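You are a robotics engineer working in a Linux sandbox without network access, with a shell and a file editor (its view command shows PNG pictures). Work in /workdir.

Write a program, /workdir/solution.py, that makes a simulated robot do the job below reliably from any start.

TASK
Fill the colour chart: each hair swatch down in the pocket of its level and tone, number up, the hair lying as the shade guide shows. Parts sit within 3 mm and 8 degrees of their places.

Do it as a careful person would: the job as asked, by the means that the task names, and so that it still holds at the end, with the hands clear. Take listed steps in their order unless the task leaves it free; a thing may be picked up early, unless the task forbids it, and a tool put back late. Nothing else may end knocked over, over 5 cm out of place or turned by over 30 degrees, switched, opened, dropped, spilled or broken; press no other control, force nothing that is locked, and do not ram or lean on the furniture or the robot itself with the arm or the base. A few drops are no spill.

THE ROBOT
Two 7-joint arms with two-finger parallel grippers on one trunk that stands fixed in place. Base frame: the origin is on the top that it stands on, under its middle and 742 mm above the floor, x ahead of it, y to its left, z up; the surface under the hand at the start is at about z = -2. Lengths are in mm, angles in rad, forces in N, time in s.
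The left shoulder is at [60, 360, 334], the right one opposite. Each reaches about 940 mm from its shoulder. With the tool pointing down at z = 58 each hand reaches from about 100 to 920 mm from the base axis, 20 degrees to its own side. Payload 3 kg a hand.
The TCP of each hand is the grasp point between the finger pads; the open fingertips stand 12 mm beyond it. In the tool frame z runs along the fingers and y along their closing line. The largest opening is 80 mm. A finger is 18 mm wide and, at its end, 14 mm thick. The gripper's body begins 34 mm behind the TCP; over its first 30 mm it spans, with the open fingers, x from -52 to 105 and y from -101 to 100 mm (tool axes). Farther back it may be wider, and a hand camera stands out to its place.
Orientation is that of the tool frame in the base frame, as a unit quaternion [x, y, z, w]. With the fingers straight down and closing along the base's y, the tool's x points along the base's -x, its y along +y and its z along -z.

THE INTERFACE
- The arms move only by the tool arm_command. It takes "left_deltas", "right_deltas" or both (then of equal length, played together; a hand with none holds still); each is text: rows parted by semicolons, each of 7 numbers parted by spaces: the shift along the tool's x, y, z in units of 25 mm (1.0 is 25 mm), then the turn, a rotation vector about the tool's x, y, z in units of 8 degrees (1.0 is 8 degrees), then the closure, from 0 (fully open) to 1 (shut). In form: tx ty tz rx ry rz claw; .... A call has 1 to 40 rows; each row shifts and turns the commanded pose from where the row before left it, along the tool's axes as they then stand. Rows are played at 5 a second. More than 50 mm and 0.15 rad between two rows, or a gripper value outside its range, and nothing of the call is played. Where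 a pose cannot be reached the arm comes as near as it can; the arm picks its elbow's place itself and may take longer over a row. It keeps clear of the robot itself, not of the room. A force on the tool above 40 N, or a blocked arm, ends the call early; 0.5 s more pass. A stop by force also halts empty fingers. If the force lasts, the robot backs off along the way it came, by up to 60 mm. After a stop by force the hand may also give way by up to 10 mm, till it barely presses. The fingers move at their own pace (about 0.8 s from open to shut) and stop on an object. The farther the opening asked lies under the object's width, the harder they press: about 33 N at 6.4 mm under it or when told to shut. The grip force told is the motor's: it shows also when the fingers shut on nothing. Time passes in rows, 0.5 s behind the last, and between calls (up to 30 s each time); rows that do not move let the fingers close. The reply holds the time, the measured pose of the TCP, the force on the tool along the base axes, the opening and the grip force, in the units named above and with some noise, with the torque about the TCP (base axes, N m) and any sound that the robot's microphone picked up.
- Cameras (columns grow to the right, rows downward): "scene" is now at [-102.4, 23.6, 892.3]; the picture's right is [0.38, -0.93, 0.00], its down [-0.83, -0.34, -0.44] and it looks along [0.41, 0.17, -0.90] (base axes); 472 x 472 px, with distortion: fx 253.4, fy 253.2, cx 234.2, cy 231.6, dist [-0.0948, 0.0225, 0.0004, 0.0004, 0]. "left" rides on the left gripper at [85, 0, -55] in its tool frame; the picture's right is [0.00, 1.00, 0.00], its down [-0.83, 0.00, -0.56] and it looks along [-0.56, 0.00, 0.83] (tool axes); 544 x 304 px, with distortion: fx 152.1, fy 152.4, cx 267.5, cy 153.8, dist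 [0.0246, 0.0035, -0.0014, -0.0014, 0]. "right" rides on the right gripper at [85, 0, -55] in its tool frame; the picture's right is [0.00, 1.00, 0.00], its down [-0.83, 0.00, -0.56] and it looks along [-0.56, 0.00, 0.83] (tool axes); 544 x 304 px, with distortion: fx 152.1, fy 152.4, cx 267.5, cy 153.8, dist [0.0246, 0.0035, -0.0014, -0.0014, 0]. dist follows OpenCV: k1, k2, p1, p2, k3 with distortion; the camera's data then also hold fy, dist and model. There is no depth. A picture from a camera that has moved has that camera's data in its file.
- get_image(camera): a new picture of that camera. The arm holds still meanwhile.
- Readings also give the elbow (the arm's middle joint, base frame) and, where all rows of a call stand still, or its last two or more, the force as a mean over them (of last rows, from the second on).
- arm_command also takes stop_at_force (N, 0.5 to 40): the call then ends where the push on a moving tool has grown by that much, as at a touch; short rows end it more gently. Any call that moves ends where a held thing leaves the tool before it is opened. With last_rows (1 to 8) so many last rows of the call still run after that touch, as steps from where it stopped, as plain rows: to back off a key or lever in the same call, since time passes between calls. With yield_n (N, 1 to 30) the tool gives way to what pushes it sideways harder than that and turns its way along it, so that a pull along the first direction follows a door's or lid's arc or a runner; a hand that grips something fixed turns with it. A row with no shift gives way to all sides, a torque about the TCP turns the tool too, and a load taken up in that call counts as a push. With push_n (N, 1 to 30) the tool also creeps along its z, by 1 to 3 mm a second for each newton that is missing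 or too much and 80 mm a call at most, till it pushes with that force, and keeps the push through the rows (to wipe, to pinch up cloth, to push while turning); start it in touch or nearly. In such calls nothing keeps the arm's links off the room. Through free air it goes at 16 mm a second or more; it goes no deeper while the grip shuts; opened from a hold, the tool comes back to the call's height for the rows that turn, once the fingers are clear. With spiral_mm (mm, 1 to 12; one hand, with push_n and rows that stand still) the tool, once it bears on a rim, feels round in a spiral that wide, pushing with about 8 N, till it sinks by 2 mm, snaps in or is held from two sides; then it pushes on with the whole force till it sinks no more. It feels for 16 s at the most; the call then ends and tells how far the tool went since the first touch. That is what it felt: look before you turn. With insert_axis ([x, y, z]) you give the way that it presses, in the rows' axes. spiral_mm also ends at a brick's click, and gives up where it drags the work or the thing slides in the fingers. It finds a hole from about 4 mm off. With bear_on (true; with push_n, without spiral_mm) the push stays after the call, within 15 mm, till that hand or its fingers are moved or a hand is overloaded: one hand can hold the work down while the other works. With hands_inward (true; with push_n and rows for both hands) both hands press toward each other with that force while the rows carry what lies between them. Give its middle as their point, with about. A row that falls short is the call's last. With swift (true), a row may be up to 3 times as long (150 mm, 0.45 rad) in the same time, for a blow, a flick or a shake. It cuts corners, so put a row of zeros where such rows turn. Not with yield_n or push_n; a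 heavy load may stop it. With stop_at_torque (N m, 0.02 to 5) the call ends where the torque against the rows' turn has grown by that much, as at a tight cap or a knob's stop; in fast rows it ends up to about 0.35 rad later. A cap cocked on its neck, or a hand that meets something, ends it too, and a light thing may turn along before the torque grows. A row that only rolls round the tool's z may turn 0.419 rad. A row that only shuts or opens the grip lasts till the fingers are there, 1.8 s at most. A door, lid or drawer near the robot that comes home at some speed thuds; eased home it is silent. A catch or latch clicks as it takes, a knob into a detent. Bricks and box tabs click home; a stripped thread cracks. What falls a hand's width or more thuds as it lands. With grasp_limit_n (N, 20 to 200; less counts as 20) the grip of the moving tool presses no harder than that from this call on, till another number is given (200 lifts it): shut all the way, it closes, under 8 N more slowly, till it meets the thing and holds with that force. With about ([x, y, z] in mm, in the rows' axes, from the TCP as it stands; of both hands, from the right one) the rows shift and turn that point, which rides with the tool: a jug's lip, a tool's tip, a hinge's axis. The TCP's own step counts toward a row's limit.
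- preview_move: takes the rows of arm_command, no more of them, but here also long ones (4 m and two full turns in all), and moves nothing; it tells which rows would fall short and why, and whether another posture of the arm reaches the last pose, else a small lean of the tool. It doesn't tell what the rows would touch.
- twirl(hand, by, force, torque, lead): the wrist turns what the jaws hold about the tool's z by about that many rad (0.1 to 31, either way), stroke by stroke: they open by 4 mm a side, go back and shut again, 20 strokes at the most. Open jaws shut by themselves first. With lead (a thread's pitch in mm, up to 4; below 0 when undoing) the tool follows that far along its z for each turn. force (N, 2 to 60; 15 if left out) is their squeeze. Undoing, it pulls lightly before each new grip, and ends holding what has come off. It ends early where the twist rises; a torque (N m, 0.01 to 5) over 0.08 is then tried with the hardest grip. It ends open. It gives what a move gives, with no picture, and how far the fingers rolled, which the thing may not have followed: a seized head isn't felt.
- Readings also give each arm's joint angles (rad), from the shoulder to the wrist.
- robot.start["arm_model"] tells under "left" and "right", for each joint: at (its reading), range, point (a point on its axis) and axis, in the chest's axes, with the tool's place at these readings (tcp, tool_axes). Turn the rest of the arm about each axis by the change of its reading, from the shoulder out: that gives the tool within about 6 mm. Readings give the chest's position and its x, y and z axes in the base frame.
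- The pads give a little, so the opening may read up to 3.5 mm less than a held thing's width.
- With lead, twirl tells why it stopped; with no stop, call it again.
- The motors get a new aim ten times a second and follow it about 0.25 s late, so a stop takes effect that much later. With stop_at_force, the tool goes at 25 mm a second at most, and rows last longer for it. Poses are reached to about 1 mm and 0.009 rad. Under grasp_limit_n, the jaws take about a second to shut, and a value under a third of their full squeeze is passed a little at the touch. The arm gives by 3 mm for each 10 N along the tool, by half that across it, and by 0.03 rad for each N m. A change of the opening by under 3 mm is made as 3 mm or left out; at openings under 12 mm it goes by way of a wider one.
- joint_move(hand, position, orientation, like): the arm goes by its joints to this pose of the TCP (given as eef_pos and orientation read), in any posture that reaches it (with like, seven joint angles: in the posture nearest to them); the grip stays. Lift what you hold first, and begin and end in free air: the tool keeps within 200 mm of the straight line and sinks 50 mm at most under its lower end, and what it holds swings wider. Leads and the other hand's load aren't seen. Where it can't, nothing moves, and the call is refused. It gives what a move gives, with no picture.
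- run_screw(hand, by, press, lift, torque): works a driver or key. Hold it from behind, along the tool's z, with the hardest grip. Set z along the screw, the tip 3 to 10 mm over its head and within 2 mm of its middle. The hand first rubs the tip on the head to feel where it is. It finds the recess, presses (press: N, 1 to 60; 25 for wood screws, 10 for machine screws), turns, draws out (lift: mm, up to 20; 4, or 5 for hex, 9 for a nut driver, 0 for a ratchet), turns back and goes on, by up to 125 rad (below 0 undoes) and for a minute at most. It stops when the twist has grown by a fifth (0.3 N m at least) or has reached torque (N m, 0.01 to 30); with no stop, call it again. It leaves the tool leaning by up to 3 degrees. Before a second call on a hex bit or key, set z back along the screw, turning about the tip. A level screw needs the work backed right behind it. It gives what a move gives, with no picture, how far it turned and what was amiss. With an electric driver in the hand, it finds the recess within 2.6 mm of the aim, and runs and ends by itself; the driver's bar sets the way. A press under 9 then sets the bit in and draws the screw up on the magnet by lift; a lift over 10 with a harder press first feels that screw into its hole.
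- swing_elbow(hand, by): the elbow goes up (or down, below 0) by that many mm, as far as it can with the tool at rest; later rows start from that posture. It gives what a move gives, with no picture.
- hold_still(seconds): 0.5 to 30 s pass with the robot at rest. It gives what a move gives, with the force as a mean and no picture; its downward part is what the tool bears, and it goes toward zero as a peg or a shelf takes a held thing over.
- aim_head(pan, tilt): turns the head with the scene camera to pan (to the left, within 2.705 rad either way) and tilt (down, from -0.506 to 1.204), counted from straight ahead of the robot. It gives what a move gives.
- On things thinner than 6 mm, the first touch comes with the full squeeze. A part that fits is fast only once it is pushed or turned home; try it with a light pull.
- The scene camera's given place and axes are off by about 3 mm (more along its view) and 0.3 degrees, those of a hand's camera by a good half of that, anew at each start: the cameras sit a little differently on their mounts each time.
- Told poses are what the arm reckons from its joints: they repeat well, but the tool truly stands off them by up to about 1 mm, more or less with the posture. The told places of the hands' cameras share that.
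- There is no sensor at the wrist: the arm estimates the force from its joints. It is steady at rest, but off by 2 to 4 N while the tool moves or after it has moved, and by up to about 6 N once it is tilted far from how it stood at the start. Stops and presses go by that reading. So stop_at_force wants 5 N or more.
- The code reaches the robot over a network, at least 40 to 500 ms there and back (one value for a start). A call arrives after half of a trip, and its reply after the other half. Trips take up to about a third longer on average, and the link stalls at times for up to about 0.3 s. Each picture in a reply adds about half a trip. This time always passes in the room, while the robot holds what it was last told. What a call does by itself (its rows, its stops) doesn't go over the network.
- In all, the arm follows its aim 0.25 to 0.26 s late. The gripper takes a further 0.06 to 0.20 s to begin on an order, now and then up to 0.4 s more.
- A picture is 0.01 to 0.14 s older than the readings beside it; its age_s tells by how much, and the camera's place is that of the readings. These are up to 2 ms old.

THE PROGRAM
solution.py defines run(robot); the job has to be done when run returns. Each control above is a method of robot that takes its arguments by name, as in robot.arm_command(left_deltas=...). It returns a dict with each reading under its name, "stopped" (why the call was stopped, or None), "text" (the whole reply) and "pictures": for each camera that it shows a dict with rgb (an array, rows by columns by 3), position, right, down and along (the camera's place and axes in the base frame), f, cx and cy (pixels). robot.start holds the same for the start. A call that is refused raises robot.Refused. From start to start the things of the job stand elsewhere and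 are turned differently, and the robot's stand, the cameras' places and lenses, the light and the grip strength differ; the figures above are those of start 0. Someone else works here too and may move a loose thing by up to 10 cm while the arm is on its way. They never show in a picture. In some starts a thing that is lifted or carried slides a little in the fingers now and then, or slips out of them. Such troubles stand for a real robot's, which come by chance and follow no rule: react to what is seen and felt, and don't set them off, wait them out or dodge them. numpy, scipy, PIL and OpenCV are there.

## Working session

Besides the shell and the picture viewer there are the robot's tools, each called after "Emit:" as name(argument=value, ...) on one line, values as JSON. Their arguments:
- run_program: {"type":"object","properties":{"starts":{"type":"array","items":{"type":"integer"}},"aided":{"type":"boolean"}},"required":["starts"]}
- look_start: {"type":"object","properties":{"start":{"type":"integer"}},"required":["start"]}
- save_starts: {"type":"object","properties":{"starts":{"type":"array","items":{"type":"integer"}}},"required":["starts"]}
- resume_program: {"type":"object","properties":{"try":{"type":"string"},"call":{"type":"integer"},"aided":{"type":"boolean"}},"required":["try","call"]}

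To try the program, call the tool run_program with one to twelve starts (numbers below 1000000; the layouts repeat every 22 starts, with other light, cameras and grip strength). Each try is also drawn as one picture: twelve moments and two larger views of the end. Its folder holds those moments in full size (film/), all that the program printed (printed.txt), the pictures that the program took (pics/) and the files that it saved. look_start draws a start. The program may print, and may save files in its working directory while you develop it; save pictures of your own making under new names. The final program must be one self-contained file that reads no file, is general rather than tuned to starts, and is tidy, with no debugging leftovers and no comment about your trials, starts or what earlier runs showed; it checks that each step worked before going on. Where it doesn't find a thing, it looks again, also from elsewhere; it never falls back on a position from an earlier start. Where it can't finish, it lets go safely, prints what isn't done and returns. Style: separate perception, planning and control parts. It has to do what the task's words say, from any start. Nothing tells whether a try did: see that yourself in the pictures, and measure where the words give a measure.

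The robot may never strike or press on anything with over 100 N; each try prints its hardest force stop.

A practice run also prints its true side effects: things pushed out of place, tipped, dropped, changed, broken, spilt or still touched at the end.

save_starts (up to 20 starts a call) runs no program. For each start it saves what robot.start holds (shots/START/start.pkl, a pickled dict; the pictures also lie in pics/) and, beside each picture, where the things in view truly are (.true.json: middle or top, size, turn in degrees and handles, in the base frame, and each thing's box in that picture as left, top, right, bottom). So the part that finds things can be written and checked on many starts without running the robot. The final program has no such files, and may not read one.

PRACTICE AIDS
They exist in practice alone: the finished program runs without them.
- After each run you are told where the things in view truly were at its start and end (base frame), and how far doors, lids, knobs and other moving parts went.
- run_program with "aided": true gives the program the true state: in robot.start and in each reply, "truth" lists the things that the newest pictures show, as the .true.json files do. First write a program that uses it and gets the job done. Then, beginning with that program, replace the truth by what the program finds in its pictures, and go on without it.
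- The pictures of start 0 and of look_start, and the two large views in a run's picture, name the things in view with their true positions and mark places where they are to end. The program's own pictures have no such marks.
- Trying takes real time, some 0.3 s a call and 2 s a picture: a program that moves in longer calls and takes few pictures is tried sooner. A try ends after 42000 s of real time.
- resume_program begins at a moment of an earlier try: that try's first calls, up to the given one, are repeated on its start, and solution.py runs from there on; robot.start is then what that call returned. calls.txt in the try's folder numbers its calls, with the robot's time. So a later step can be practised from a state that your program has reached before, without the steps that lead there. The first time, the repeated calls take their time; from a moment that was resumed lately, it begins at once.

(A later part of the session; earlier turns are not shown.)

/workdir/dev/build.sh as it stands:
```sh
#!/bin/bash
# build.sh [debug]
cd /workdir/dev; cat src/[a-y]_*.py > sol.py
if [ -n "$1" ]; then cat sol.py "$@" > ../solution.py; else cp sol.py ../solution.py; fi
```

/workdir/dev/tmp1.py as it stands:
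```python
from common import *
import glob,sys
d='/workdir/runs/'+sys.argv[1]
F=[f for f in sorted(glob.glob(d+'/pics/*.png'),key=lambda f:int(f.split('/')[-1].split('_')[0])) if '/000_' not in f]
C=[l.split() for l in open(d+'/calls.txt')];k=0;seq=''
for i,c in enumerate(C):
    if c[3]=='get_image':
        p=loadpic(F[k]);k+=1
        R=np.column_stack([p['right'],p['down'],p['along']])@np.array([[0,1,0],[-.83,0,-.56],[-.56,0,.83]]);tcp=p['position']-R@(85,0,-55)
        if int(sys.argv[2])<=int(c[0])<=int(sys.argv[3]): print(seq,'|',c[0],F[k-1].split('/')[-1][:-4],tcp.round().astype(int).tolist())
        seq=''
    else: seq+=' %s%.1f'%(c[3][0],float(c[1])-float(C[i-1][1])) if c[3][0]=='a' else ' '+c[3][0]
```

View /workdir/runs/054_start2572/film.png

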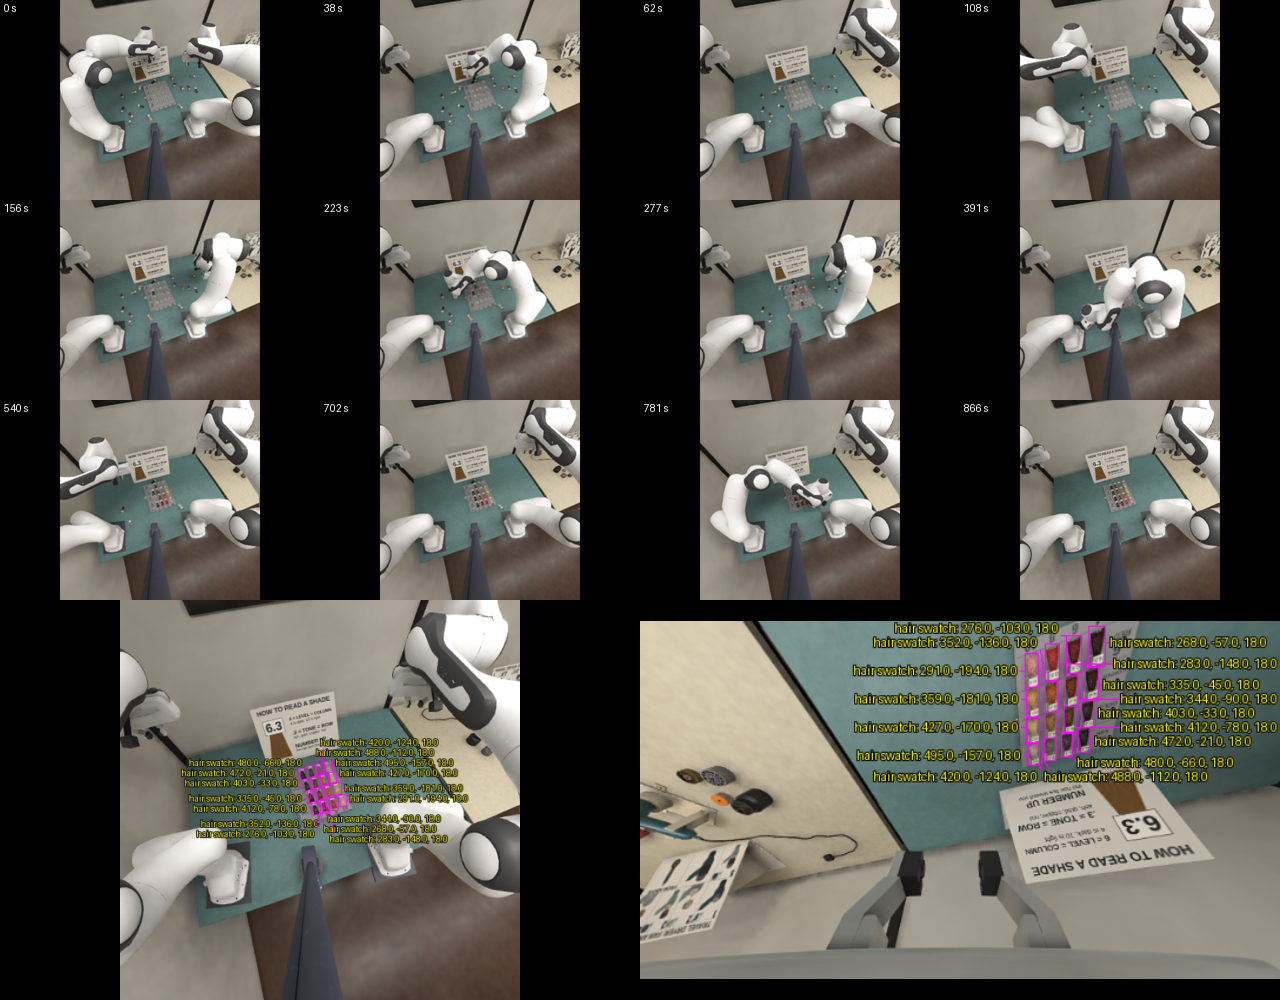

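```bash
cd /workdir/dev; python tmp1.py 054_start2572 0 510 | cut -c1-150
```

```text
 p a4.6 j p a1.7 | 6 007_left [369, 390, 494]
 p a4.2 | 9 011_left [340, -89, 177]
 | 10 012_right [368, -390, 495]
 p a4.1 p a3.4 | 15 018_right [334, -95, 180]
 p a3.2 | 18 022_scene [-93, -11, 791]
 | 19 023_left [367, 390, 496]
 | 20 024_right [368, -391, 496]
 p a3.9 | 23 027_right [565, -57, 82]
 p a1.6 | 26 031_right [557, 97, 82]
 p a1.4 | 29 034_right [501, 163, 83]
 p a1.5 | 32 038_right [481, 289, 83]
 p a1.4 | 35 041_right [339, 287, 82]
 p a1.3 | 38 045_right [282, 220, 83]
 p a1.2 | 41 048_right [186, 215, 83]
 p a4.8 j j p a4.8 a1.2 | 49 059_left [285, -266, 82]
 p a2.4 | 52 063_left [476, -300, 83]
 j j p a8.0 j j j a1.2 | 61 073_left [529, -199, 83]
 p a2.0 | 64 077_left [376, -354, 82]
 p a1.9 | 67 081_left [341, -430, 60]
 j p a6.4 j j a4.3 p a3.5 | 76 092_right [612, -495, 83]
 p a5.6 | 79 096_right [306, 192, 61]
 p a1.2 | 82 100_right [280, 120, 60]
 a3.9 a1.1 a1.4 p a2.8 | 88 107_right [424, -29, 61]
 a2.6 a0.9 a0.8 a0.8 a2.0 a2.0 a1.3 | 96 116_right [423, -30, 58]
 p a5.5 | 99 120_right [520, -592, 63]
 p a1.3 | 102 123_right [542, -519, 61]
 a4.0 a1.3 a1.6 p a4.8 | 108 130_right [439, -120, 61]
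 a2.6 a0.8 a0.8 a0.9 a2.0 a2.0 a1.2 | 116 139_right [438, -120, 57]
 p a5.1 | 119 143_right [380, -239, 63]
 p a1.3 | 122 146_right [450, -269, 62]
 a4.2 a1.3 a1.4 p a5.3 | 128 153_right [500, -62, 62]
 a2.6 a2.0 a2.0 a1.2 | 133 159_right [498, -63, 58]
 p a3.6 | 136 162_right [431, 221, 61]
 p a1.2 | 139 165_right [437, 144, 61]
 a4.0 a1.2 a1.5 p a4.0 | 145 172_right [446, -166, 62]
 a2.6 a0.8 a0.8 a2.3 a1.0 a1.2 | 152 180_right [446, -167, 62]
 j j j p a3.2 | 158 186_right [330, 243, 60]
 p a1.2 | 161 190_right [398, 280, 60]
 a4.2 a1.2 a1.4 p a6.9 | 167 197_right [294, -99, 58]
 a2.7 a0.8 a0.8 a0.8 a1.9 a1.1 a1.2 | 175 205_right [295, -98, 60]
 p a3.2 | 178 209_right [461, -469, 61]
 p a1.2 | 181 212_right [385, -481, 61]
 a3.7 a1.3 a1.4 p a3.3 | 187 218_right [287, -53, 60]
 a2.6 a1.8 a6.7 a1.5 a1.2 | 193 225_right [288, -53, 60]
 p a6.0 | 196 229_right [388, -415, 61]
 a4.2 a1.1 a1.4 p a5.8 | 202 235_right [430, -75, 61]
 a2.7 a2.3 a1.5 a1.2 | 207 241_right [430, -75, 61]
 p a6.0 | 210 244_right [375, -348, 60]
 p a0.8 | 213 247_right [401, -346, 61]
 p a7.0 | 216 251_right [457, -375, 83]
 a2.0 p a6.4 | 220 255_right [356, -228, 60]
 p a1.3 | 223 258_right [429, -254, 61]
 a4.1 a1.2 a1.5 p a5.2 | 229 265_right [371, -133, 60]
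 a2.7 a2.0 a1.0 a1.2 | 234 270_right [371, -132, 61]
 p a7.1 | 237 274_right [125, 148, 62]
 p a1.2 | 240 277_right [187, 194, 61]
 a4.0 a1.2 a1.4 p a7.1 | 246 283_right [362, -87, 62]
 a2.7 a0.8 a0.8 a0.8 a2.1 a1.4 a1.2 | 254 292_right [362, -86, 58]
 p a6.6 | 257 295_right [483, -289, 63]
 p a1.1 | 260 298_right [544, -270, 63]
 a4.1 a1.0 a1.5 p a6.5 | 266 305_right [303, -144, 61]
 a2.7 a1.8 a1.6 a1.2 | 271 310_right [303, -144, 59]
 p a6.7 | 274 314_right [144, 26, 60]
 p a0.9 | 277 317_right [169, 39, 60]
 a4.0 a1.3 a1.4 p a2.6 | 283 323_right [381, -179, 61]
 a2.8 a0.8 a0.8 a0.8 a2.0 a6.5 a1.5 a1.2 | 292 333_right [378, -177, 61]
 p a7.1 j j p a2.0 j a5.7 | 301 342_left [390, 114, 58]
 p a1.3 | 304 345_left [467, 103, 60]
 a4.0 a1.1 a1.4 p a6.9 | 310 352_left [310, -190, 61]
 a2.7 a2.0 a1.4 a1.2 | 315 357_left [311, -191, 58]
 j j j p a2.9 j a1.1 a0.8 j a0.8 a1.0 a1.1 a1.3 j p a3.0 | 332 375_left [301, 283, 59]
 p a3.6 j p a6.0 | 338 381_right [301, 272, 64]
 p a1.1 | 341 384_right [248, 283, 63]
 a4.9 a1.0 a1.4 j j p a6.5 j j j j a1.2 | 354 398_right [355, -42, 62]
 a2.8 a2.2 a5.1 a1.0 a1.2 | 360 405_right [355, -44, 62]
 p a3.8 | 363 408_right [138, 211, 69]
 a4.4 a1.2 a1.4 p a5.6 a3.6 a1.2 a1.5 | 372 418_right [175, 144, 71]
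 p a3.5 | 375 421_right [137, 143, 61]
 p a1.0 | 378 424_right [175, 143, 61]
 a4.2 a1.2 a1.4 p a6.2 | 384 430_right [506, -108, 60]
 a2.6 a0.9 a2.0 a1.9 a1.3 | 390 437_right [505, -108, 57]
 p a1.6 | 393 440_right [576, -54, 71]
 p a0.8 | 396 443_right [553, -71, 70]
 a4.4 a1.3 a1.0 a1.2 p a1.2 | 403 450_right [573, -60, 83]
 j j p a4.8 j j p a4.5 | 412 460_left [579, -53, 70]
 p a0.9 | 415 463_left [556, -70, 71]
 a3.8 a1.3 a1.4 j j p a3.4 a3.9 a1.2 a1.5 | 426 474_left [493, -261, 70]
 p a3.4 | 429 477_left [439, -315, 61]
 p a1.2 | 432 480_left [494, -262, 62]
 a4.1 a1.0 a1.4 p a5.3 | 438 487_left [492, -18, 61]
 a2.4 a0.8 a0.9 a0.8 a2.3 a8.9 a1.1 a1.3 | 447 496_left [492, -19, 61]
 p a1.3 | 450 499_left [557, -19, 93]
 j p a6.1 | 454 504_left [217, -269, 58]
 j j j p a4.3 | 460 510_left [197, -213, 82]
 p a4.0 a3.7 a2.0 a5.2 a1.2 a1.4 | 468 518_left [308, -285, 59]
 p a3.2 | 471 521_left [254, -236, 83]
 p a3.0 | 474 524_left [286, -293, 61]
 a4.7 a1.0 a1.5 p a6.0 | 480 531_left [516, -154, 62]
 a2.8 a0.8 a0.8 a0.8 a1.9 a1.4 a1.2 | 488 539_left [516, -154, 59]
 p a1.4 | 491 542_left [487, -30, 93]
 p a1.7 | 494 545_left [361, -99, 93]
 p a2.0 | 497 548_left [581, -154, 92]
```

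```bash
cd /workdir; cp solution.py dev/final_v10.py
cat > solution.py <<'E'
def run(robot):
    s = robot.start
    print(s["stopped"], "|", s["text"][:420].replace("\n", " "))
E
```

```text
(no output)
```

Emit:
resume_program(try="054_start2572", call=327)

```text
start 2572: the program ran to its end; ended at 544 s after 0 calls; force stops 0; side effects: none; picture: runs/056_start2572/film.png
truly, at the start (base frame, mm): hair swatch middle [543.0, -55.0, 8.0], turned -143.0 degrees; hair swatch middle [469.0, -275.0, 8.0], turned 66.0 degrees; hair swatch middle [119.0, 206.0, 8.0], turned -71.0 degrees; hair swatch middle [215.0, -272.0, 8.0], turned 110.0 degrees; hair swatch middle [274.0, 102.0, 8.0], turned -20.0 degrees; hair swatch middle [407.0, -417.0, 8.0], turned 83.0 degrees; hair swatch middle [547.0, -501.0, 8.0], turned 163.0 degrees; hair swatch middle [435.0, 164.0, 8.0], turned -175.0 degrees; hair swatch middle [267.0, 279.0, 8.0], turned 78.0 degrees; hair swatch middle [201.0, 205.0, 8.0], turned 127.0 degrees; hair swatch middle [420.0, -342.0, 8.0], turned 97.0 degrees; hair swatch middle [150.0, 31.0, 8.0], turned -63.0 degrees; hair swatch middle [366.0, -484.0, 8.0], turned -81.0 degrees; hair swatch middle [416.0, 288.0, 8.0], turned 118.0 degrees; hair swatch middle [564.0, -262.0, 8.0], turned 107.0 degrees; hair swatch middle [488.0, 97.0, 8.0], turned 81.0 degrees
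truly, at the end (base frame, mm): hair swatch middle [543.0, -55.0, 8.0], turned -143.0 degrees; hair swatch middle [480.0, -66.0, 18.0], turned -80.0 degrees; hair swatch middle [119.0, 206.0, 8.0], turned -71.0 degrees; hair swatch middle [215.0, -272.0, 8.0], turned 110.0 degrees; hair swatch middle [403.0, -33.0, 18.0], turned -80.0 degrees; hair swatch middle [412.0, -78.0, 18.0], turned -80.0 degrees; hair swatch middle [420.0, -124.0, 18.0], turned -80.0 degrees; hair swatch middle [427.0, -170.0, 18.0], turned -80.0 degrees; hair swatch middle [267.0, 279.0, 8.0], turned 78.0 degrees; hair swatch middle [344.0, -90.0, 18.0], turned -80.0 degrees; hair swatch middle [352.0, -136.0, 18.0], turned -80.0 degrees; hair swatch middle [359.0, -181.0, 18.0], turned -80.0 degrees; hair swatch middle [268.0, -57.0, 18.0], turned -80.0 degrees; hair swatch middle [276.0, -103.0, 18.0], turned -80.0 degrees; hair swatch middle [283.0, -148.0, 18.0], turned -80.0 degrees; hair swatch middle [291.0, -194.0, 18.0], turned -80.0 degrees
stopped in row 1 (left hand): the arm was blocked; the commanded pose is now the measured one | clock: 543.5 left_eef_pos: [372.1, 274.2, 412.0] left_orientation: [-0.056, 0.998, -0.001, 0.003] left_ft_force: [-0.4, -0.9, -0.2] left_wrist_torque: [0.09, -0.12, -0.07] left_gripper_width: 28.1 left_gripper_force: 0.1 left_joint angles: [0.407, -0.764, -0.106, 2.545, -0.077, 1.354, 0.457] left_elbow: [-82.8, 431.0, 619.0] right_eef_pos: [367.7, -390.5, 494.1] right_orientation: [0.051, 0.999, 0.001, 0.002] right_f
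```

```bash
cd /workdir/dev; ./build.sh; md5sum ../solution.py final_v10.py; ls ../runs/056_start2572/film
```

```text
9b7f90272d0366a03df1b8da5ba3622c  ../solution.py
9b7f90272d0366a03df1b8da5ba3622c  final_v10.py
00_0s.png
01_28s.png
02_54s.png
03_86s.png
04_115s.png
05_144s.png
06_188s.png
07_236s.png
08_292s.png
09_369s.png
10_457s.png
11_544s.png
```

View /workdir/runs/056_start2572/film.png

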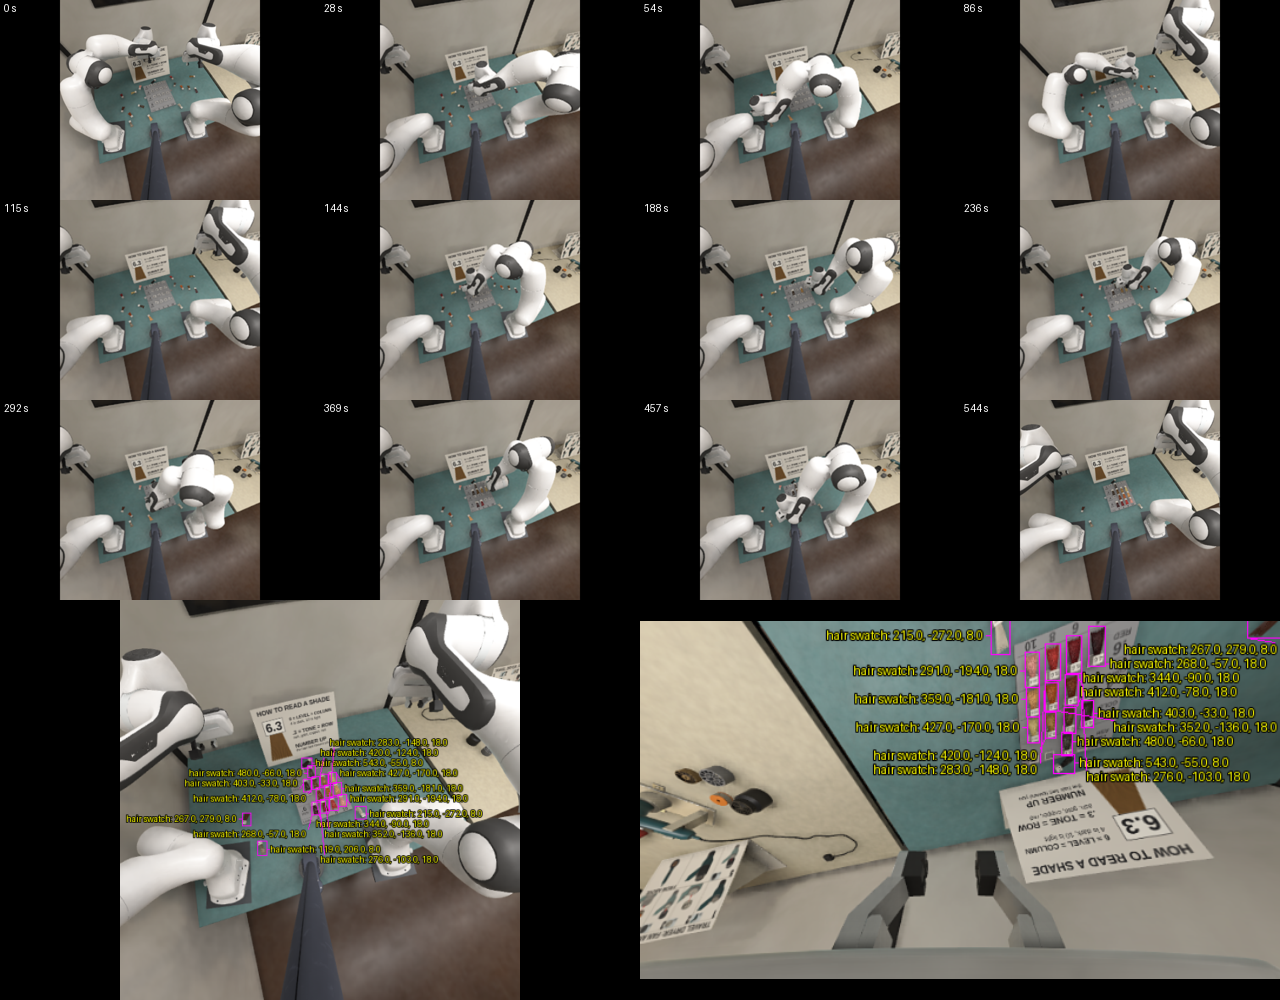

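```bash
cd /workdir
cat > solution.py <<'E'
import numpy as np
from PIL import Image
def run(robot):
    ims = []
    for pan, tilt in ((1.5, 0.6), (2.2, 0.6), (0.8, 0.6)):
        r = robot.aim_head(pan=pan, tilt=tilt)
        ims.append(robot.get_image(camera="scene")["pictures"]["scene"]["rgb"])
    print(r["left_eef_pos"], r["left_joint angles"], r["left_elbow"])
    Image.fromarray(np.hstack(ims).astype(np.uint8)).save("around.png")
    for rows in ("0 1 -1 0 0 0 0.65", "0 1 -1 0 0 0 0.65", "0 -1 1 0 0 0 0.65", "0 -1 1 0 0 0 0.65", "1 0 0 0 0 0 0.65", "1 0 0 0 0 0 0.65", "0 -1 0 0 0 0 0.65"):
        r = robot.arm_command(left_deltas=rows)
        print(r["clock"], r["stopped"], r["left_eef_pos"], r["left_elbow"])
E
```

```text
(no output)
```

Emit:
resume_program(try="054_start2572", call=327)

```text
start 2572: the program ran to its end; ended at 558 s after 13 calls; force stops 0; side effects: none; picture: runs/057_start2572/film.png
truly, at the start (base frame, mm): hair swatch middle [543.0, -55.0, 8.0], turned -143.0 degrees; hair swatch middle [469.0, -275.0, 8.0], turned 66.0 degrees; hair swatch middle [119.0, 206.0, 8.0], turned -71.0 degrees; hair swatch middle [215.0, -272.0, 8.0], turned 110.0 degrees; hair swatch middle [274.0, 102.0, 8.0], turned -20.0 degrees; hair swatch middle [407.0, -417.0, 8.0], turned 83.0 degrees; hair swatch middle [547.0, -501.0, 8.0], turned 163.0 degrees; hair swatch middle [435.0, 164.0, 8.0], turned -175.0 degrees; hair swatch middle [267.0, 279.0, 8.0], turned 78.0 degrees; hair swatch middle [201.0, 205.0, 8.0], turned 127.0 degrees; hair swatch middle [420.0, -342.0, 8.0], turned 97.0 degrees; hair swatch middle [150.0, 31.0, 8.0], turned -63.0 degrees; hair swatch middle [366.0, -484.0, 8.0], turned -81.0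 degrees; hair swatch middle [416.0, 288.0, 8.0], turned 118.0 degrees; hair swatch middle [564.0, -262.0, 8.0], turned 107.0 degrees; hair swatch middle [488.0, 97.0, 8.0], turned 81.0 degrees
truly, at the end (base frame, mm): hair swatch middle [543.0, -55.0, 8.0], turned -143.0 degrees; hair swatch middle [480.0, -66.0, 18.0], turned -80.0 degrees; hair swatch middle [119.0, 206.0, 8.0], turned -71.0 degrees; hair swatch middle [215.0, -272.0, 8.0], turned 110.0 degrees; hair swatch middle [403.0, -33.0, 18.0], turned -80.0 degrees; hair swatch middle [412.0, -78.0, 18.0], turned -80.0 degrees; hair swatch middle [420.0, -124.0, 18.0], turned -80.0 degrees; hair swatch middle [427.0, -170.0, 18.0], turned -80.0 degrees; hair swatch middle [267.0, 279.0, 8.0], turned 78.0 degrees; hair swatch middle [344.0, -90.0, 18.0], turned -80.0 degrees; hair swatch middle [352.0, -136.0, 18.0], turned -80.0 degrees; hair swatch middle [359.0, -181.0, 18.0], turned -80.0 degrees; hair swatch middle [268.0, -57.0, 18.0], turned -80.0 degrees; hair swatch middle [276.0, -103.0, 18.0], turned -80.0 degrees; hair swatch middle [283.0, -148.0, 18.0], turned -80.0 degrees; hair swatch middle [291.0, -194.0, 18.0], turned -80.0 degrees
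[372.1, 274.1, 411.8] [0.407, -0.764, -0.106, 2.545, -0.077, 1.354, 0.457] [-82.8, 431.0, 619.0]
551.9 stopped in row 1 (left hand): the arm was blocked (forearm on something outside); the commanded pose is now the measured one [370.8, 277.8, 414.4] [-89.0, 418.1, 619.1]
552.7 None [368.2, 302.9, 439.7] [-97.0, 419.9, 614.1]
553.5 None [370.4, 277.1, 413.8] [-89.0, 416.9, 618.9]
554.3 None [373.8, 253.0, 389.1] [-79.0, 412.9, 625.1]
555.2 None [348.5, 250.8, 388.8] [-101.0, 421.0, 611.0]
557.3 stopped in row 1 (left hand): the arm was blocked (forearm on something outside); the commanded pose is now the measured one [324.1, 247.0, 387.5] [-127.0, 412.0, 596.9]
558.1 None [326.5, 221.4, 387.3] [-115.0, 408.1, 605.0]
```

```bash
cd /workdir; cd dev; ./build.sh; ls ../runs/057_start2572 ../runs/057_start2572/pics
```

```text
../runs/057_start2572:
around.png
calls.txt
film
film.png
pics
printed.txt
solution.py

../runs/057_start2572/pics:
374_scene.json
374_scene.png
376_scene.json
376_scene.png
378_scene.json
378_scene.png
```

View /workdir/runs/057_start2572/around.png

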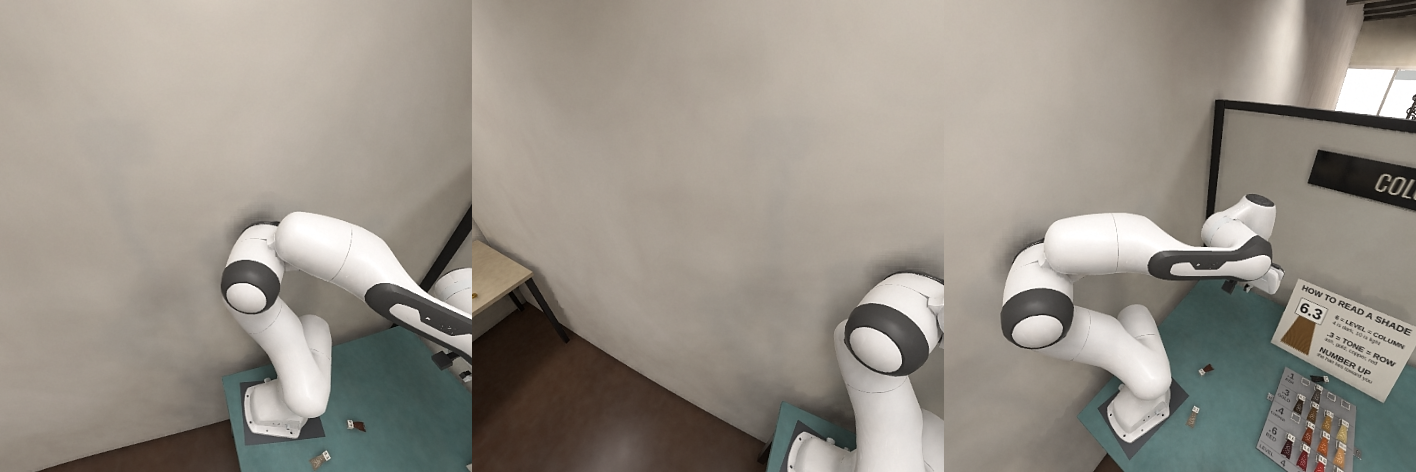

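```bash
cd /workdir/dev; sed -n 1,345p src/c_planning.py
```

```text
# ----------------------------------------------------------------------------
# Planning
# ----------------------------------------------------------------------------

LIFT, LOW_HOVER = 42.0, 16.0
ROW_LENGTH, ROW_TURN = 36.0, 0.12
RELEASE_GAP = 8.0
EASY, HARD = 4.0, 20.0
RELAY_COST, FAILURE_COST, CHANGE_COST, PART_TURN_COST = 2.0, 2.5, 1.5, 5.0
TUG_COST, PUSH_COST, DRAG_COST, SKID_COST = 5.0, 6.0, 11.0, 3.0
RUN_UP, LONGEST_SLIDE = 3.5, 90
UNMOVED = (15.0, 0.3)
TURN_PITCHES, MIDDLE_PITCHES = np.radians((-27, 44)), np.radians((-14, 0, 12, 28))
MOST_STRAY = 130.0
JOINT_MARGIN = 0.06
ROBOT_MARGIN = 16.0
GUIDE_MARGIN = 9.0
BODY_MARGIN = 4.0
FINGER_MARGIN = 1.0
EDGE_MARGIN = 2.0
NEIGHBOURHOOD = 45.0
ROBOT_FRONT = 150.0
HAND_BOXES = (
    ((-22, -102, -115), (22, 102, -33)),
    ((77, -16, -78), (107, 16, -46)),
    ((20, -6, -97), (80, 6, -62)),
    ((-55, -17, -79), (-22, 17, -41)),
)


def pointing_down(heading, lean=(0, 0, 0)):
    """Tool orientation with the camera side toward a heading, then leaned about the base axes."""
    return pose_of(turn=lean) @ level_pose(0, 0, 0, heading) @ pose_of(turn=(np.pi, 0, 0))


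def pitched(heading, pitch):
    """Tool orientation with the camera side toward a heading, then turned about the closing line."""
    return pointing_down(heading) @ pose_of(turn=np.multiply.outer(pitch, (0, 1, 0)))


def heading_and_lean(tools):
    axis = np.cross(-UP, tools[..., :3, 2])
    lean = unit(axis) * np.arctan2(length(axis), -tools[..., 2, 2])[..., None]
    upright = pose_of(turn=-lean) @ tools
    return np.arctan2(upright[..., 1, 0], upright[..., 0, 0]), lean


def finger_boxes(opening):
    boxes = []
    for side in (-1, 1):
        for half, near, far, z0, z1 in ((9, 0, 14, -6, FINGERTIP), (10, 4, 21, -18, -6), (11, 10, 27, -34, -18)):
            y0, y1 = sorted((side * (opening / 2 + near), side * (opening / 2 + far)))
            boxes.append(((-half, y0, z0), (half, y1, z1)))
    return boxes


class Arm:
    """Kinematics of one arm, and balls that cover its links."""

    def __init__(self, model, chest):
        self.zero = np.array(model["at"])
        self.low, self.high = np.array(model["range"]).T + np.array([[JOINT_MARGIN], [-JOINT_MARGIN]])
        self.points = transform(chest, model["point"])
        self.axes = unit(np.array(model["axis"]) @ chest[:3, :3].T)
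        self.tool_at_zero = chest @ pose_from_axes(model["tcp"], model["tool_axes"])
        self.shoulder = self.points[0]
        self.sense = np.sign(self.axes[0, 2])
        self.twists = np.zeros((7, 4, 4))
        self.twists[:, :3, :3] = np.cross(np.eye(3), self.axes[:, None])
        self.twists[:, :3, 3] = np.cross(self.points, self.axes)
        self.links, self.centres, self.radii = (np.array(column) for column in zip(*self.link_balls()))
        foot = [(0, 0, z, 79) for z in range(15, 300, 30)] + [(-85, 0, 20, 62), (-45, -25, 5, 57), (-45, 25, 5, 57)]
        self.foot = np.array(foot) + (*self.shoulder[:2], 0, 0)

    def link_balls(self):
        _, shoulder, upper, elbow, wrist, _, flange = self.points
        forearm = self.sense * self.axes[4]
        aside = self.sense * self.axes[5]
        back = -self.tool_at_zero[:3, 2]
        balls = [(1, shoulder + d * self.axes[1], 60) for d in (-70, 0, 70)]
        balls += [(1, shoulder + share * (upper - shoulder), 60) for share in (0.3, 0.55, 0.8)]
        balls += [(3, elbow + d * self.axes[3], 60) for d in (-55, 55)]
        balls += [(4, wrist - d * forearm, 58) for d in (330, 270, 210)]
        balls += [(4, wrist - d * forearm + 75 * aside, 40) for d in (140, 70)]
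        balls += [(4, wrist + d * aside, 55) for d in (0, 75)]
        balls += [(5, flange + d * back, 48) for d in (40, 70, 105, 145)]
        return balls

    def motions(self, joints):
        """How each link has moved from the model's posture, for a stack of postures."""
        angles = (joints - self.zero)[..., None, None]
        steps = np.eye(4) + np.sin(angles) * self.twists + (1 - np.cos(angles)) * (self.twists @ self.twists)
        return np.stack(list(itertools.accumulate(np.moveaxis(steps, -3, 0), np.matmul)), -3)

    def tool(self, joints):
        return self.motions(joints)[..., -1, :, :] @ self.tool_at_zero

    def balls(self, joints):
        return transform(self.motions(joints)[..., self.links, :, :], self.centres[:, None])[..., 0, :]

    def hull(self, joints):
        """Balls (x, y, z, radius) round the links and the gripper."""
        gripper = transform(self.tool(joints), [(0, -65, -70), (0, 65, -70), (65, 0, -70), (0, 0, -35)])
        return np.vstack([with_radius(self.balls(joints), self.radii), with_radius(gripper, 55)])

    def bearing(self, tools):
        reach = place_of(tools) - self.shoulder
        return np.arctan2(reach[..., 1], reach[..., 0])

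    def wound_heading(self, tool, joints):
        """The tool's heading, counted on through the turns that the last joint has made."""
        expected = self.bearing(tool) + np.pi - self.sense * joints[6]
        return expected + wrapped(heading_and_lean(tool)[0] - expected)

    def solve(self, tools, headings=None):
        """Postures with the elbow up for a stack of tool poses, and which of them reach."""
        bearing = self.bearing(tools)
        joints = np.tile([0, 0.3, 0, 2.2, 0, np.pi - 2.5, 0], (len(tools), 1))
        joints[:, 0] = self.sense * bearing
        if headings is None:
            middle = (self.low[6] + self.high[6]) / 2
            joints[:, 6] = middle + wrapped(self.sense * (bearing + np.pi - heading_and_lean(tools)[0]) - middle)
        else:
            joints[:, 6] = self.sense * (bearing + np.pi - headings)
        for pull in [0.4] * 16 + [0.0] * 8:
            joints, error = self.approach(joints, tools, pull)
        return joints, error < 0.004

    def approach(self, joints, tools, pull=0.0):
        """One least-squares step toward the tool poses, with a pull toward the usual posture."""
        scale = 300.0
        motions = self.motions(joints)
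        now = motions[:, -1] @ self.tool_at_zero
        turn = Rotation.from_matrix(tools[:, :3, :3] @ now[:, :3, :3].transpose(0, 2, 1)).as_rotvec()
        error = np.hstack([(place_of(tools) - place_of(now)) / scale, turn])
        axes = (motions[..., :3, :3] @ self.axes[..., None])[..., 0]
        levers = place_of(now)[:, None] - transform(motions, self.points[:, None])[:, :, 0]
        columns = np.concatenate([np.cross(axes, levers) / scale, axes], -1)
        jacobian = columns.transpose(0, 2, 1)
        wish = -pull * joints * (0, 0, 1, 0, 0.5, 0, 0)
        wish += 2 * pull * (np.clip(joints, self.low + 0.15, self.high - 0.15) - joints)
        missing = error[..., None] - jacobian @ wish[..., None]
        step = wish + (columns @ np.linalg.solve(jacobian @ columns + 1e-3 * np.eye(6), missing))[..., 0]
        return np.clip(joints + step / np.maximum(1, length(step) / 0.6)[:, None], self.low, self.high), length(error)

    def track(self, joints, tools):
        """The postures along a path when the joints move as little as they can, as the robot's do."""
        postures = [joints[None]]
        for tool in np.repeat(tools, 2, 0):
            postures.append(self.approach(postures[-1], tool[None])[0])
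        return np.vstack(postures[2::2])

    def strain(self, joints):
        """How awkward postures are: 0 for an easy one."""
        near_limit = np.maximum(0, 0.25 - np.minimum(joints - self.low, self.high - joints)).sum(-1)
        stretched = np.maximum(0, 1.0 - joints[..., 3])
        return 4 * near_limit + 2 * stretched + 0.7 * abs(joints[..., 2]) + 0.4 * abs(joints[..., 4])

    def rest_poses(self):
        """High over the arm's own side, out of the other arm's way and of the scene camera's view."""
        bearings = self.sense * np.arange(-0.1, 0.9, 0.1)
        return moved(level_pose(0, 0, 0, bearings) @ moved(pointing_down(np.pi), (310, 0, 160)), self.shoulder)


def swatch_points(count):
    """Points on the block and a little over the hair, with so many along each edge."""
    shares = np.linspace(-1, 1, count)
    block = grid(10 * shares, 8 * shares, (0, BLOCK_HEIGHT))
    side, y = grid(shares, np.linspace(-48, -8, 2 * count - 2, endpoint=False)).T
    hair = [side * np.interp(y, (-48, -38, -8), (12.5, 12, 7)), y, np.interp(y, (-48, -38, -8), (6, 10, 14.5))]
    return np.vstack([block, np.column_stack(hair)])


def hair_surface():
    y, z, wide, thick = HAIR_SECTIONS.T
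    return np.vstack([np.column_stack([wide * np.cos(a), y, z + thick * np.sin(a)]) for a in np.arange(12) * np.pi / 6])


def board_edge():
    """Points round the chart's board, so far under its top that their margin ends flush with it."""
    (x0, y0, _), (x1, y1, top) = BOARD_BOX
    z = [top - EDGE_MARGIN]
    return np.vstack([grid(np.linspace(x0, x1, 60), (y0, y1), z), grid((x0, x1), np.linspace(y0, y1, 70), z)])


SWATCH_POINTS, HAIR_SURFACE, BOARD_EDGE = swatch_points(3), hair_surface(), board_edge()
RIM_POINTS = grid((-14, 0, 14), (-12, 0, 12), [RIM_HEIGHT - FINGER_MARGIN])
POST_BALLS = np.array([(20 - 0.2 * max(z, 100), 0, z, 25) for z in range(60, 900, 20)])
POST_FOOT = np.array([(48 * np.cos(a), 48 * np.sin(a), z, 15) for a in np.arange(-2, 2.1, 0.25) for z in (10, 40)])


def with_radius(points, radius):
    return np.column_stack([points, np.broadcast_to(radius, len(points))])


class Room:
    """What one arm has to keep clear of."""

    def __init__(self, arm, other_arm, other_joints, scene, swatches):
        chart, guide = scene.chart, scene.guide
        self.arm, self.table, self.chart, self.guide = arm, scene.table, chart, guide
        self.robot = np.vstack([POST_BALLS, other_arm.foot, other_arm.hull(other_joints)]) + (0, 0, 0, ROBOT_MARGIN)
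        self.own_foot = arm.foot + (0, 0, 0, ROBOT_MARGIN)
        self.feet = np.vstack([arm.foot, other_arm.foot]) + (0, 0, 0, ROBOT_MARGIN + BODY_MARGIN)
        slope = np.linspace(0, 1, 24)[:, None] * (0, GUIDE_DEPTH, GUIDE_HEIGHT)
        half = np.array([GUIDE_WIDTH / 2, 0, 0])
        top = slope[-1] + np.linspace(-1, 1, 30)[:, None] * half
        edges = transform(guide, np.vstack([slope - half, slope + half, top]))
        low = [transform(pose, SWATCH_POINTS) for pose in swatches]
        low += [transform(chart.pocket(shade), RIM_POINTS) for shade in SHADES]
        board = with_radius(transform(chart.pose, BOARD_EDGE), EDGE_MARGIN)
        self.things = np.vstack([with_radius(edges, GUIDE_MARGIN), with_radius(np.vstack(low), 0), board, POST_FOOT])

    def tall_distance(self, points):
        """Distance from the shade guide and the walls."""
        x, y, z = np.moveaxis(transform(inverse(self.guide), points), -1, 0)
        face = (z * GUIDE_DEPTH - y * GUIDE_HEIGHT) / np.hypot(GUIDE_DEPTH, GUIDE_HEIGHT)
        guide = np.maximum.reduce([face, abs(x) - GUIDE_WIDTH / 2, z - GUIDE_HEIGHT]) - GUIDE_MARGIN
        return np.minimum(guide, self.table.wall_distance(points))

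    def fixture_distance(self, points):
        on_chart = transform(inverse(self.chart.pose), points)
        chart = np.minimum(box_distance(on_chart, BOARD_BOX), box_distance(on_chart, TABS_BOX))
        return np.minimum(chart, self.tall_distance(points))

    def surface_distance(self, points):
        return np.minimum(self.fixture_distance(points), points[..., 2] - self.chart.table + FINGER_MARGIN)

    def ground_slack(self, swatches):
        """Free table round swatches that lie at these poses."""
        points = transform(swatches, SWATCH_POINTS * (1, 1, 0) + UP)
        low = self.things[self.things[:, 2] < self.chart.table + 30]
        things = ball_distance(points[..., :2], low[:, [0, 1, 3]])
        edge = self.table.edge_distance(points) - 40
        return np.minimum.reduce([things, self.fixture_distance(points), edge]).min(-1)

    def open_ground(self):
        """Places on the table, before the robot, that are far from everything tall."""
        points = transform(self.chart.pose, grid(span(440, 20), span(320, 20), [1]))
        robot = np.vstack([self.robot, self.own_foot, POST_FOOT])
        discs = robot[robot[:, 2] < 100][:, [0, 1, 3]]
        space = np.minimum(ball_distance(points[:, :2], discs), self.tall_distance(points))
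        bare = (self.fixture_distance(points) > 30) & ~self.chart.lies_under(points)
        return points[bare & (space > 110) & (points[:, 0] > ROBOT_FRONT)]

    def box_slack(self, frames, boxes, balls, reach):
        """Least gap between boxes that ride on the frames and the room."""
        places = place_of(frames)
        balls = balls[box_distance(balls[:, :3], (places.min(0), places.max(0))) < reach + balls[:, 3]]
        local = transform(inverse(frames), balls[:, :3])
        gaps = [(box_distance(local, box) - balls[:, 3]).min(-1, initial=99) for box in boxes]
        outer = np.vstack([corners(box) for box in boxes])
        return np.minimum.reduce(gaps + [self.surface_distance(transform(frames, outer)).min(-1)])

    def finger_slack(self, tools, opening):
        return self.box_slack(tools, finger_boxes(opening), np.vstack([self.things, self.feet]), 100) - FINGER_MARGIN

    def load_slack(self, swatches):
        return self.box_slack(swatches, (BLOCK_BOX, HAIR_BOX), self.things, 70) - BODY_MARGIN

    def body_slack(self, tools, joints):
        """Room to spare for the gripper's body and the arm's links."""
        arm = self.arm
        hand = self.box_slack(tools, HAND_BOXES, np.vstack([self.things, self.robot, self.own_foot]), 190) - BODY_MARGIN
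        balls = arm.balls(joints)
        upper, wrist, moving = arm.links <= 1, arm.links >= 4, slice(3, None)
        local = transform(inverse(tools), balls[:, upper])
        gaps = [box_distance(local, box) - arm.radii[upper] - ROBOT_MARGIN for box in HAND_BOXES]
        gaps += [self.tall_distance(balls[:, moving]) - arm.radii[moving] - 10]
        gaps += [ball_distance(balls[:, moving], self.robot) - arm.radii[moving]]
        gaps += [ball_distance(balls[:, wrist], self.own_foot) - arm.radii[wrist]]
        return np.minimum(hand, np.hstack(gaps).min(-1))

    def intrusion(self, tools):
        """How far the gripper comes into the space of the post's plate."""
        (_, right, bottom), (front, left, top) = POST_PLATE
        plate = grid(np.linspace(20, front, 5), np.linspace(right, left, 5), (bottom, top))
        local = transform(inverse(tools), plate)
        inside = np.minimum.reduce([box_distance(local, box) for box in HAND_BOXES]) < BODY_MARGIN
        return (inside * (front + 10 - plate[:, 0])).max(-1)

    def judge(self, tools, opening):
        """Cost of standing at each tool pose: infinite where the arm can't."""
        costs = np.full(len(tools), np.inf)
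        fingers = self.finger_slack(tools, opening)
        able = np.flatnonzero(fingers > 0)
        if len(able):
            joints, reached = self.arm.solve(tools[able])
            body = self.body_slack(tools[able], joints)
            cost = self.arm.strain(joints) + np.maximum(0, 15 - body) / 8 + self.intrusion(tools[able]) / 2
            costs[able] = np.where(reached & (body > 0), cost, np.inf)
        return costs


@dataclass(eq=False)
class Grasp:
    """The tool's pose in a swatch's frame, the width it meets there and the opening to come with.

    turn is how far the tool pitches before it lets go again.
    """

    tool: np.ndarray
    width: float
    opening: float
    cost: float
    tolerance: float = 2.0
    turn: float = 0.0


def tip_over(point, heading, pitch, depth):
    """Tool pose whose fingers reach down to a point's height, their middle over it at a depth from the tips."""
    height = depth * np.cos(pitch) + 9 * abs(np.sin(pitch))
    return moved(pitched(heading, pitch), point + height * UP) @ shift(z=depth - FINGERTIP)


def block_grasp(pitch, heading, clearance=RIM_HEIGHT + 1.5, aside=0.0):
    """The fingers on two faces of the block, their tips at a clearance over its base; the angles are in degrees."""
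    tool = tip_over(clearance * UP, np.radians(heading), np.radians(pitch), FINGERTIP - 3) @ shift(aside)
    cost = abs(pitch) / 19 + 0.5 * (heading > 0) + 0.3 * (clearance - RIM_HEIGHT - 1.5) + abs(aside) / 5
    return Grasp(tool, BLOCK_WIDTH if heading % 180 else BLOCK_DEPTH, BLOCK_WIDTH + 12, cost)


GRASPS = [block_grasp(*angles) for angles in grid((0, -12, 12, -24, 20, -33), (-90, 90))]
SPARE_GRASPS = [block_grasp(*values) for values in np.vstack([
    grid([0], (-90, 0, 90, 180), (6.5, 11.5, 14.5), (0, -7, 7)),
    grid((-12, 12, -24, 20, 32, 44), (0, 180), [14.5], [0]),
    grid((32, 44), (-90, 90), [6.5], [0]),
])]


def gap_to(tool, points, boxes):
    """Least distance of points from boxes that ride on the tool."""
    return min(box_distance(transform(inverse(tool), points), box).min() for box in boxes)


def clears_palm(tool):
    return gap_to(tool, SWATCH_POINTS, HAND_BOXES) > 3


def fitting(grasps):
    """Those of the grasps that keep the swatch out of the palm and its hair from under the fingers."""
    return [grasp for grasp in grasps
            if clears_palm(grasp.tool) and gap_to(grasp.tool, HAIR_SURFACE, finger_boxes(grasp.width)) > 0]
```

```bash
cd /workdir/dev; grep -n "^def \|^class \|    def " src/c_planning.py | sed -n 38,100p | tr '\n' ' '; echo; awk '/^def safe_stretch/,/^$/' src/c_planning.py; awk '/^class Planner/,/def chart_outlooks/' src/c_planning.py | head -50; awk '/^def routes/,/^class/' src/c_planning.py | head -70
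```

```text
316:def block_grasp(pitch, heading, clearance=RIM_HEIGHT + 1.5, aside=0.0): 331:def gap_to(tool, points, boxes): 336:def clears_palm(tool): 340:def fitting(grasps): 346:def carrying_grasps(pose, grasps): 353:def grounded(pose, floor): 358:def turning_grasps(pose, floor): 378:def rested(poses, height): 384:def turned(pose, grasp): 390:def finger_offsets(opening): 395:def tuggers(): 411:def pushers(direction, opening): 429:def draggers(opening): 442:def slide_ways(direction, level): 454:def squeezed(held, grasp): 460:def tools_for(swatches, grasps): 465:def visit_costs(room, swatches, grasps, opening=None): 477:class Move: 488:    def tool(self): 492:    def way(self): 496:def cheapest(moves): 500:def ranked(costs): 505:class Planner: 508:    def __init__(self, arms, scene): 515:    def rest_pose(self, arm): 519:    def room(self, hand, without=None, other_joints=None, also=()): 525:    def seating_costs(self, hand, swatch): 533:    def taking_costs(self, hand, swatch, poses, grasps): 542:    def repeat_cost(self, swatch, kind, way): 547:    def onward_costs(self, swatch, poses, count=len(GRASPS)): 559:    def pocket_free(self, swatch): 566:    def insertion(self, hand, swatch): 570:    def free_places(self, room, near, count=24): 583:    def lay_downs(self, hand, swatch, grasp, near): 592:    def relay(self, hand, swatch, grasps): 601:    def lanes(self, swatch, ground): 619:    def slide(self, swatch): 626:        def best_starts(hand, grasps): 642:    def best_move(self, swatches, active): 661:    def next_move(self, swatches, active): 673:    def above(self, move): 681:    def stands_over(self, move): 690:    def chart_outlooks(self): 695:    def outlooks(self, point, height, tools, earlier=()): 717:def tools_at(states): 723:def state_of(arm, tool, joints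): 727:def rows_needed(change): 731:def states_between(start, goal, density=1): 735:def via_states(start, goal, count=40): 747:def paths(nodes, clear): 769:def routes(room, tool, joints, goal_tool, opening, held, trail): 777:    def slacks(states): 786:    def clear(states): 797:def safe_stretch(room, joints, tools, postures): 
def safe_stretch(room, joints, tools, postures):
    """Index of the last pose of a route before the elbow, left to itself, strays too far from its usual place."""
    tracked = room.arm.track(joints, tools)
    stray = length(room.arm.balls(tracked) - room.arm.balls(postures)).max(1)
    least_slack = np.minimum(room.body_slack(tools, postures) - 3, 5)
    safe = (room.body_slack(tools, tracked) > least_slack) & (stray < MOST_STRAY)
    return int(np.cumprod(safe[1:]).sum())

class Planner:
    """Chooses what to do next, with which hand and from where to look."""

    def __init__(self, arms, scene):
        self.arms, self.scene = arms, scene
        self.tried, self.failures = [], []
        self.seating = {}
        self.rests = {hand: self.rest_pose(arm) for hand, arm in arms.items()}
        self.rest_joints = {hand: arm.solve(self.rests[hand][None])[0][0] for hand, arm in arms.items()}

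    def rest_pose(self, arm):
        poses = arm.rest_poses()
        return poses[np.minimum(self.scene.table.wall_distance(place_of(poses)), 125).argmax()]

    def room(self, hand, without=None, other_joints=None, also=()):
        other = other_hand(hand)
        swatches = [swatch.pose for swatch in self.scene.swatches if swatch is not without] + list(also)
        joints = self.rest_joints[other] if other_joints is None else other_joints
        return Room(self.arms[hand], self.arms[other], joints, self.scene, swatches)

    def seating_costs(self, hand, swatch):
        if (hand, swatch.shade) not in self.seating:
            chart = self.scene.chart
            room = self.room(hand, swatch, also=[chart.pocket(shade) for shade in SHADES if shade != swatch.shade])
            costs = visit_costs(room, chart.pocket(swatch.shade), GRASPS, BLOCK_WIDTH + RELEASE_GAP)
            self.seating[hand, swatch.shade] = costs[0]
        return self.seating[hand, swatch.shade]

    def taking_costs(self, hand, swatch, poses, grasps):
        """Cost of each grasp (columns) at each pose (rows); it is higher near what has failed before."""
        costs = visit_costs(self.room(hand, swatch), poses, grasps) + [grasp.cost for grasp in grasps]
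        for failed in [move.tool for move in self.failures if move.hand == hand]:
            change = inverse(failed) @ tools_for(poses, grasps)
            likeness = 0.2 + 0.8 * np.exp(6 * (np.trace(change, axis1=-2, axis2=-1) - 4))
            costs += FAILURE_COST * likeness * np.exp(-(length(place_of(change)) / 20) ** 2)
        return costs

    def repeat_cost(self, swatch, kind, way):
        """Cost of the slides of this kind that have left the swatch where it was; those along this way count most."""
        vain = [move for move in self.tried if move.kind == kind and move.swatch.lies_at(swatch.pose, *UNMOVED)]
        return sum(FAILURE_COST * (1 + 0.5 * unit(way) @ unit(move.way)) for move in vain)

    def onward_costs(self, swatch, poses, count=len(GRASPS)):
        """Cost of the next handling of a swatch that is left at each of these poses."""
        if tilt_of(poses[0]) > OVERTURNED:
            grasps = fitting(turning_grasps(poses[0], self.scene.chart.table))
        else:
            grasps = carrying_grasps(poses[0], GRASPS[:count])
        costs = [np.full(len(poses), HARD)]
        for hand in HANDS if grasps else ():
def routes(room, tool, joints, goal_tool, opening, held, trail):
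    """Clear ways to a tool pose, as stacks of poses and of their usual postures.

    The trail collects the corners of the ways found; it leads back out of a tight place where nothing else does.
    """
    arm = room.arm
    ends = np.array([state_of(arm, tool, joints), state_of(arm, goal_tool, arm.solve(goal_tool[None])[0][0])])

    def slacks(states):
        tools = tools_at(states)
        postures, reached = arm.solve(tools, states[:, 3])
        fingers, body = room.finger_slack(tools, opening) - 12, room.body_slack(tools, postures) - 4
        load = [] if held is None else [room.load_slack(tools @ held)]
        return np.array([reached - 0.5, fingers, body, -room.intrusion(tools), *load])

    allowed = np.minimum(slacks(ends).min(1, keepdims=True), 0) - 0.3

    def clear(states):
        return (slacks(states) > allowed).all(0)

    for vias in (via_states(*ends), list(trail)):
        nodes = np.array([*ends, *vias])
        for path in paths(nodes[clear(nodes)], clear):
            trail.extend(path[:-1])
            states = np.vstack([ends[:1], *map(states_between, path, path[1:])])
            yield tools_at(states), arm.solve(tools_at(states), states[:, 3])[0]


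def safe_stretch(room, joints, tools, postures):
    """Index of the last pose of a route before the elbow, left to itself, strays too far from its usual place."""
    tracked = room.arm.track(joints, tools)
    stray = length(room.arm.balls(tracked) - room.arm.balls(postures)).max(1)
    least_slack = np.minimum(room.body_slack(tools, postures) - 3, 5)
    safe = (room.body_slack(tools, tracked) > least_slack) & (stray < MOST_STRAY)
    return int(np.cumprod(safe[1:]).sum())
```

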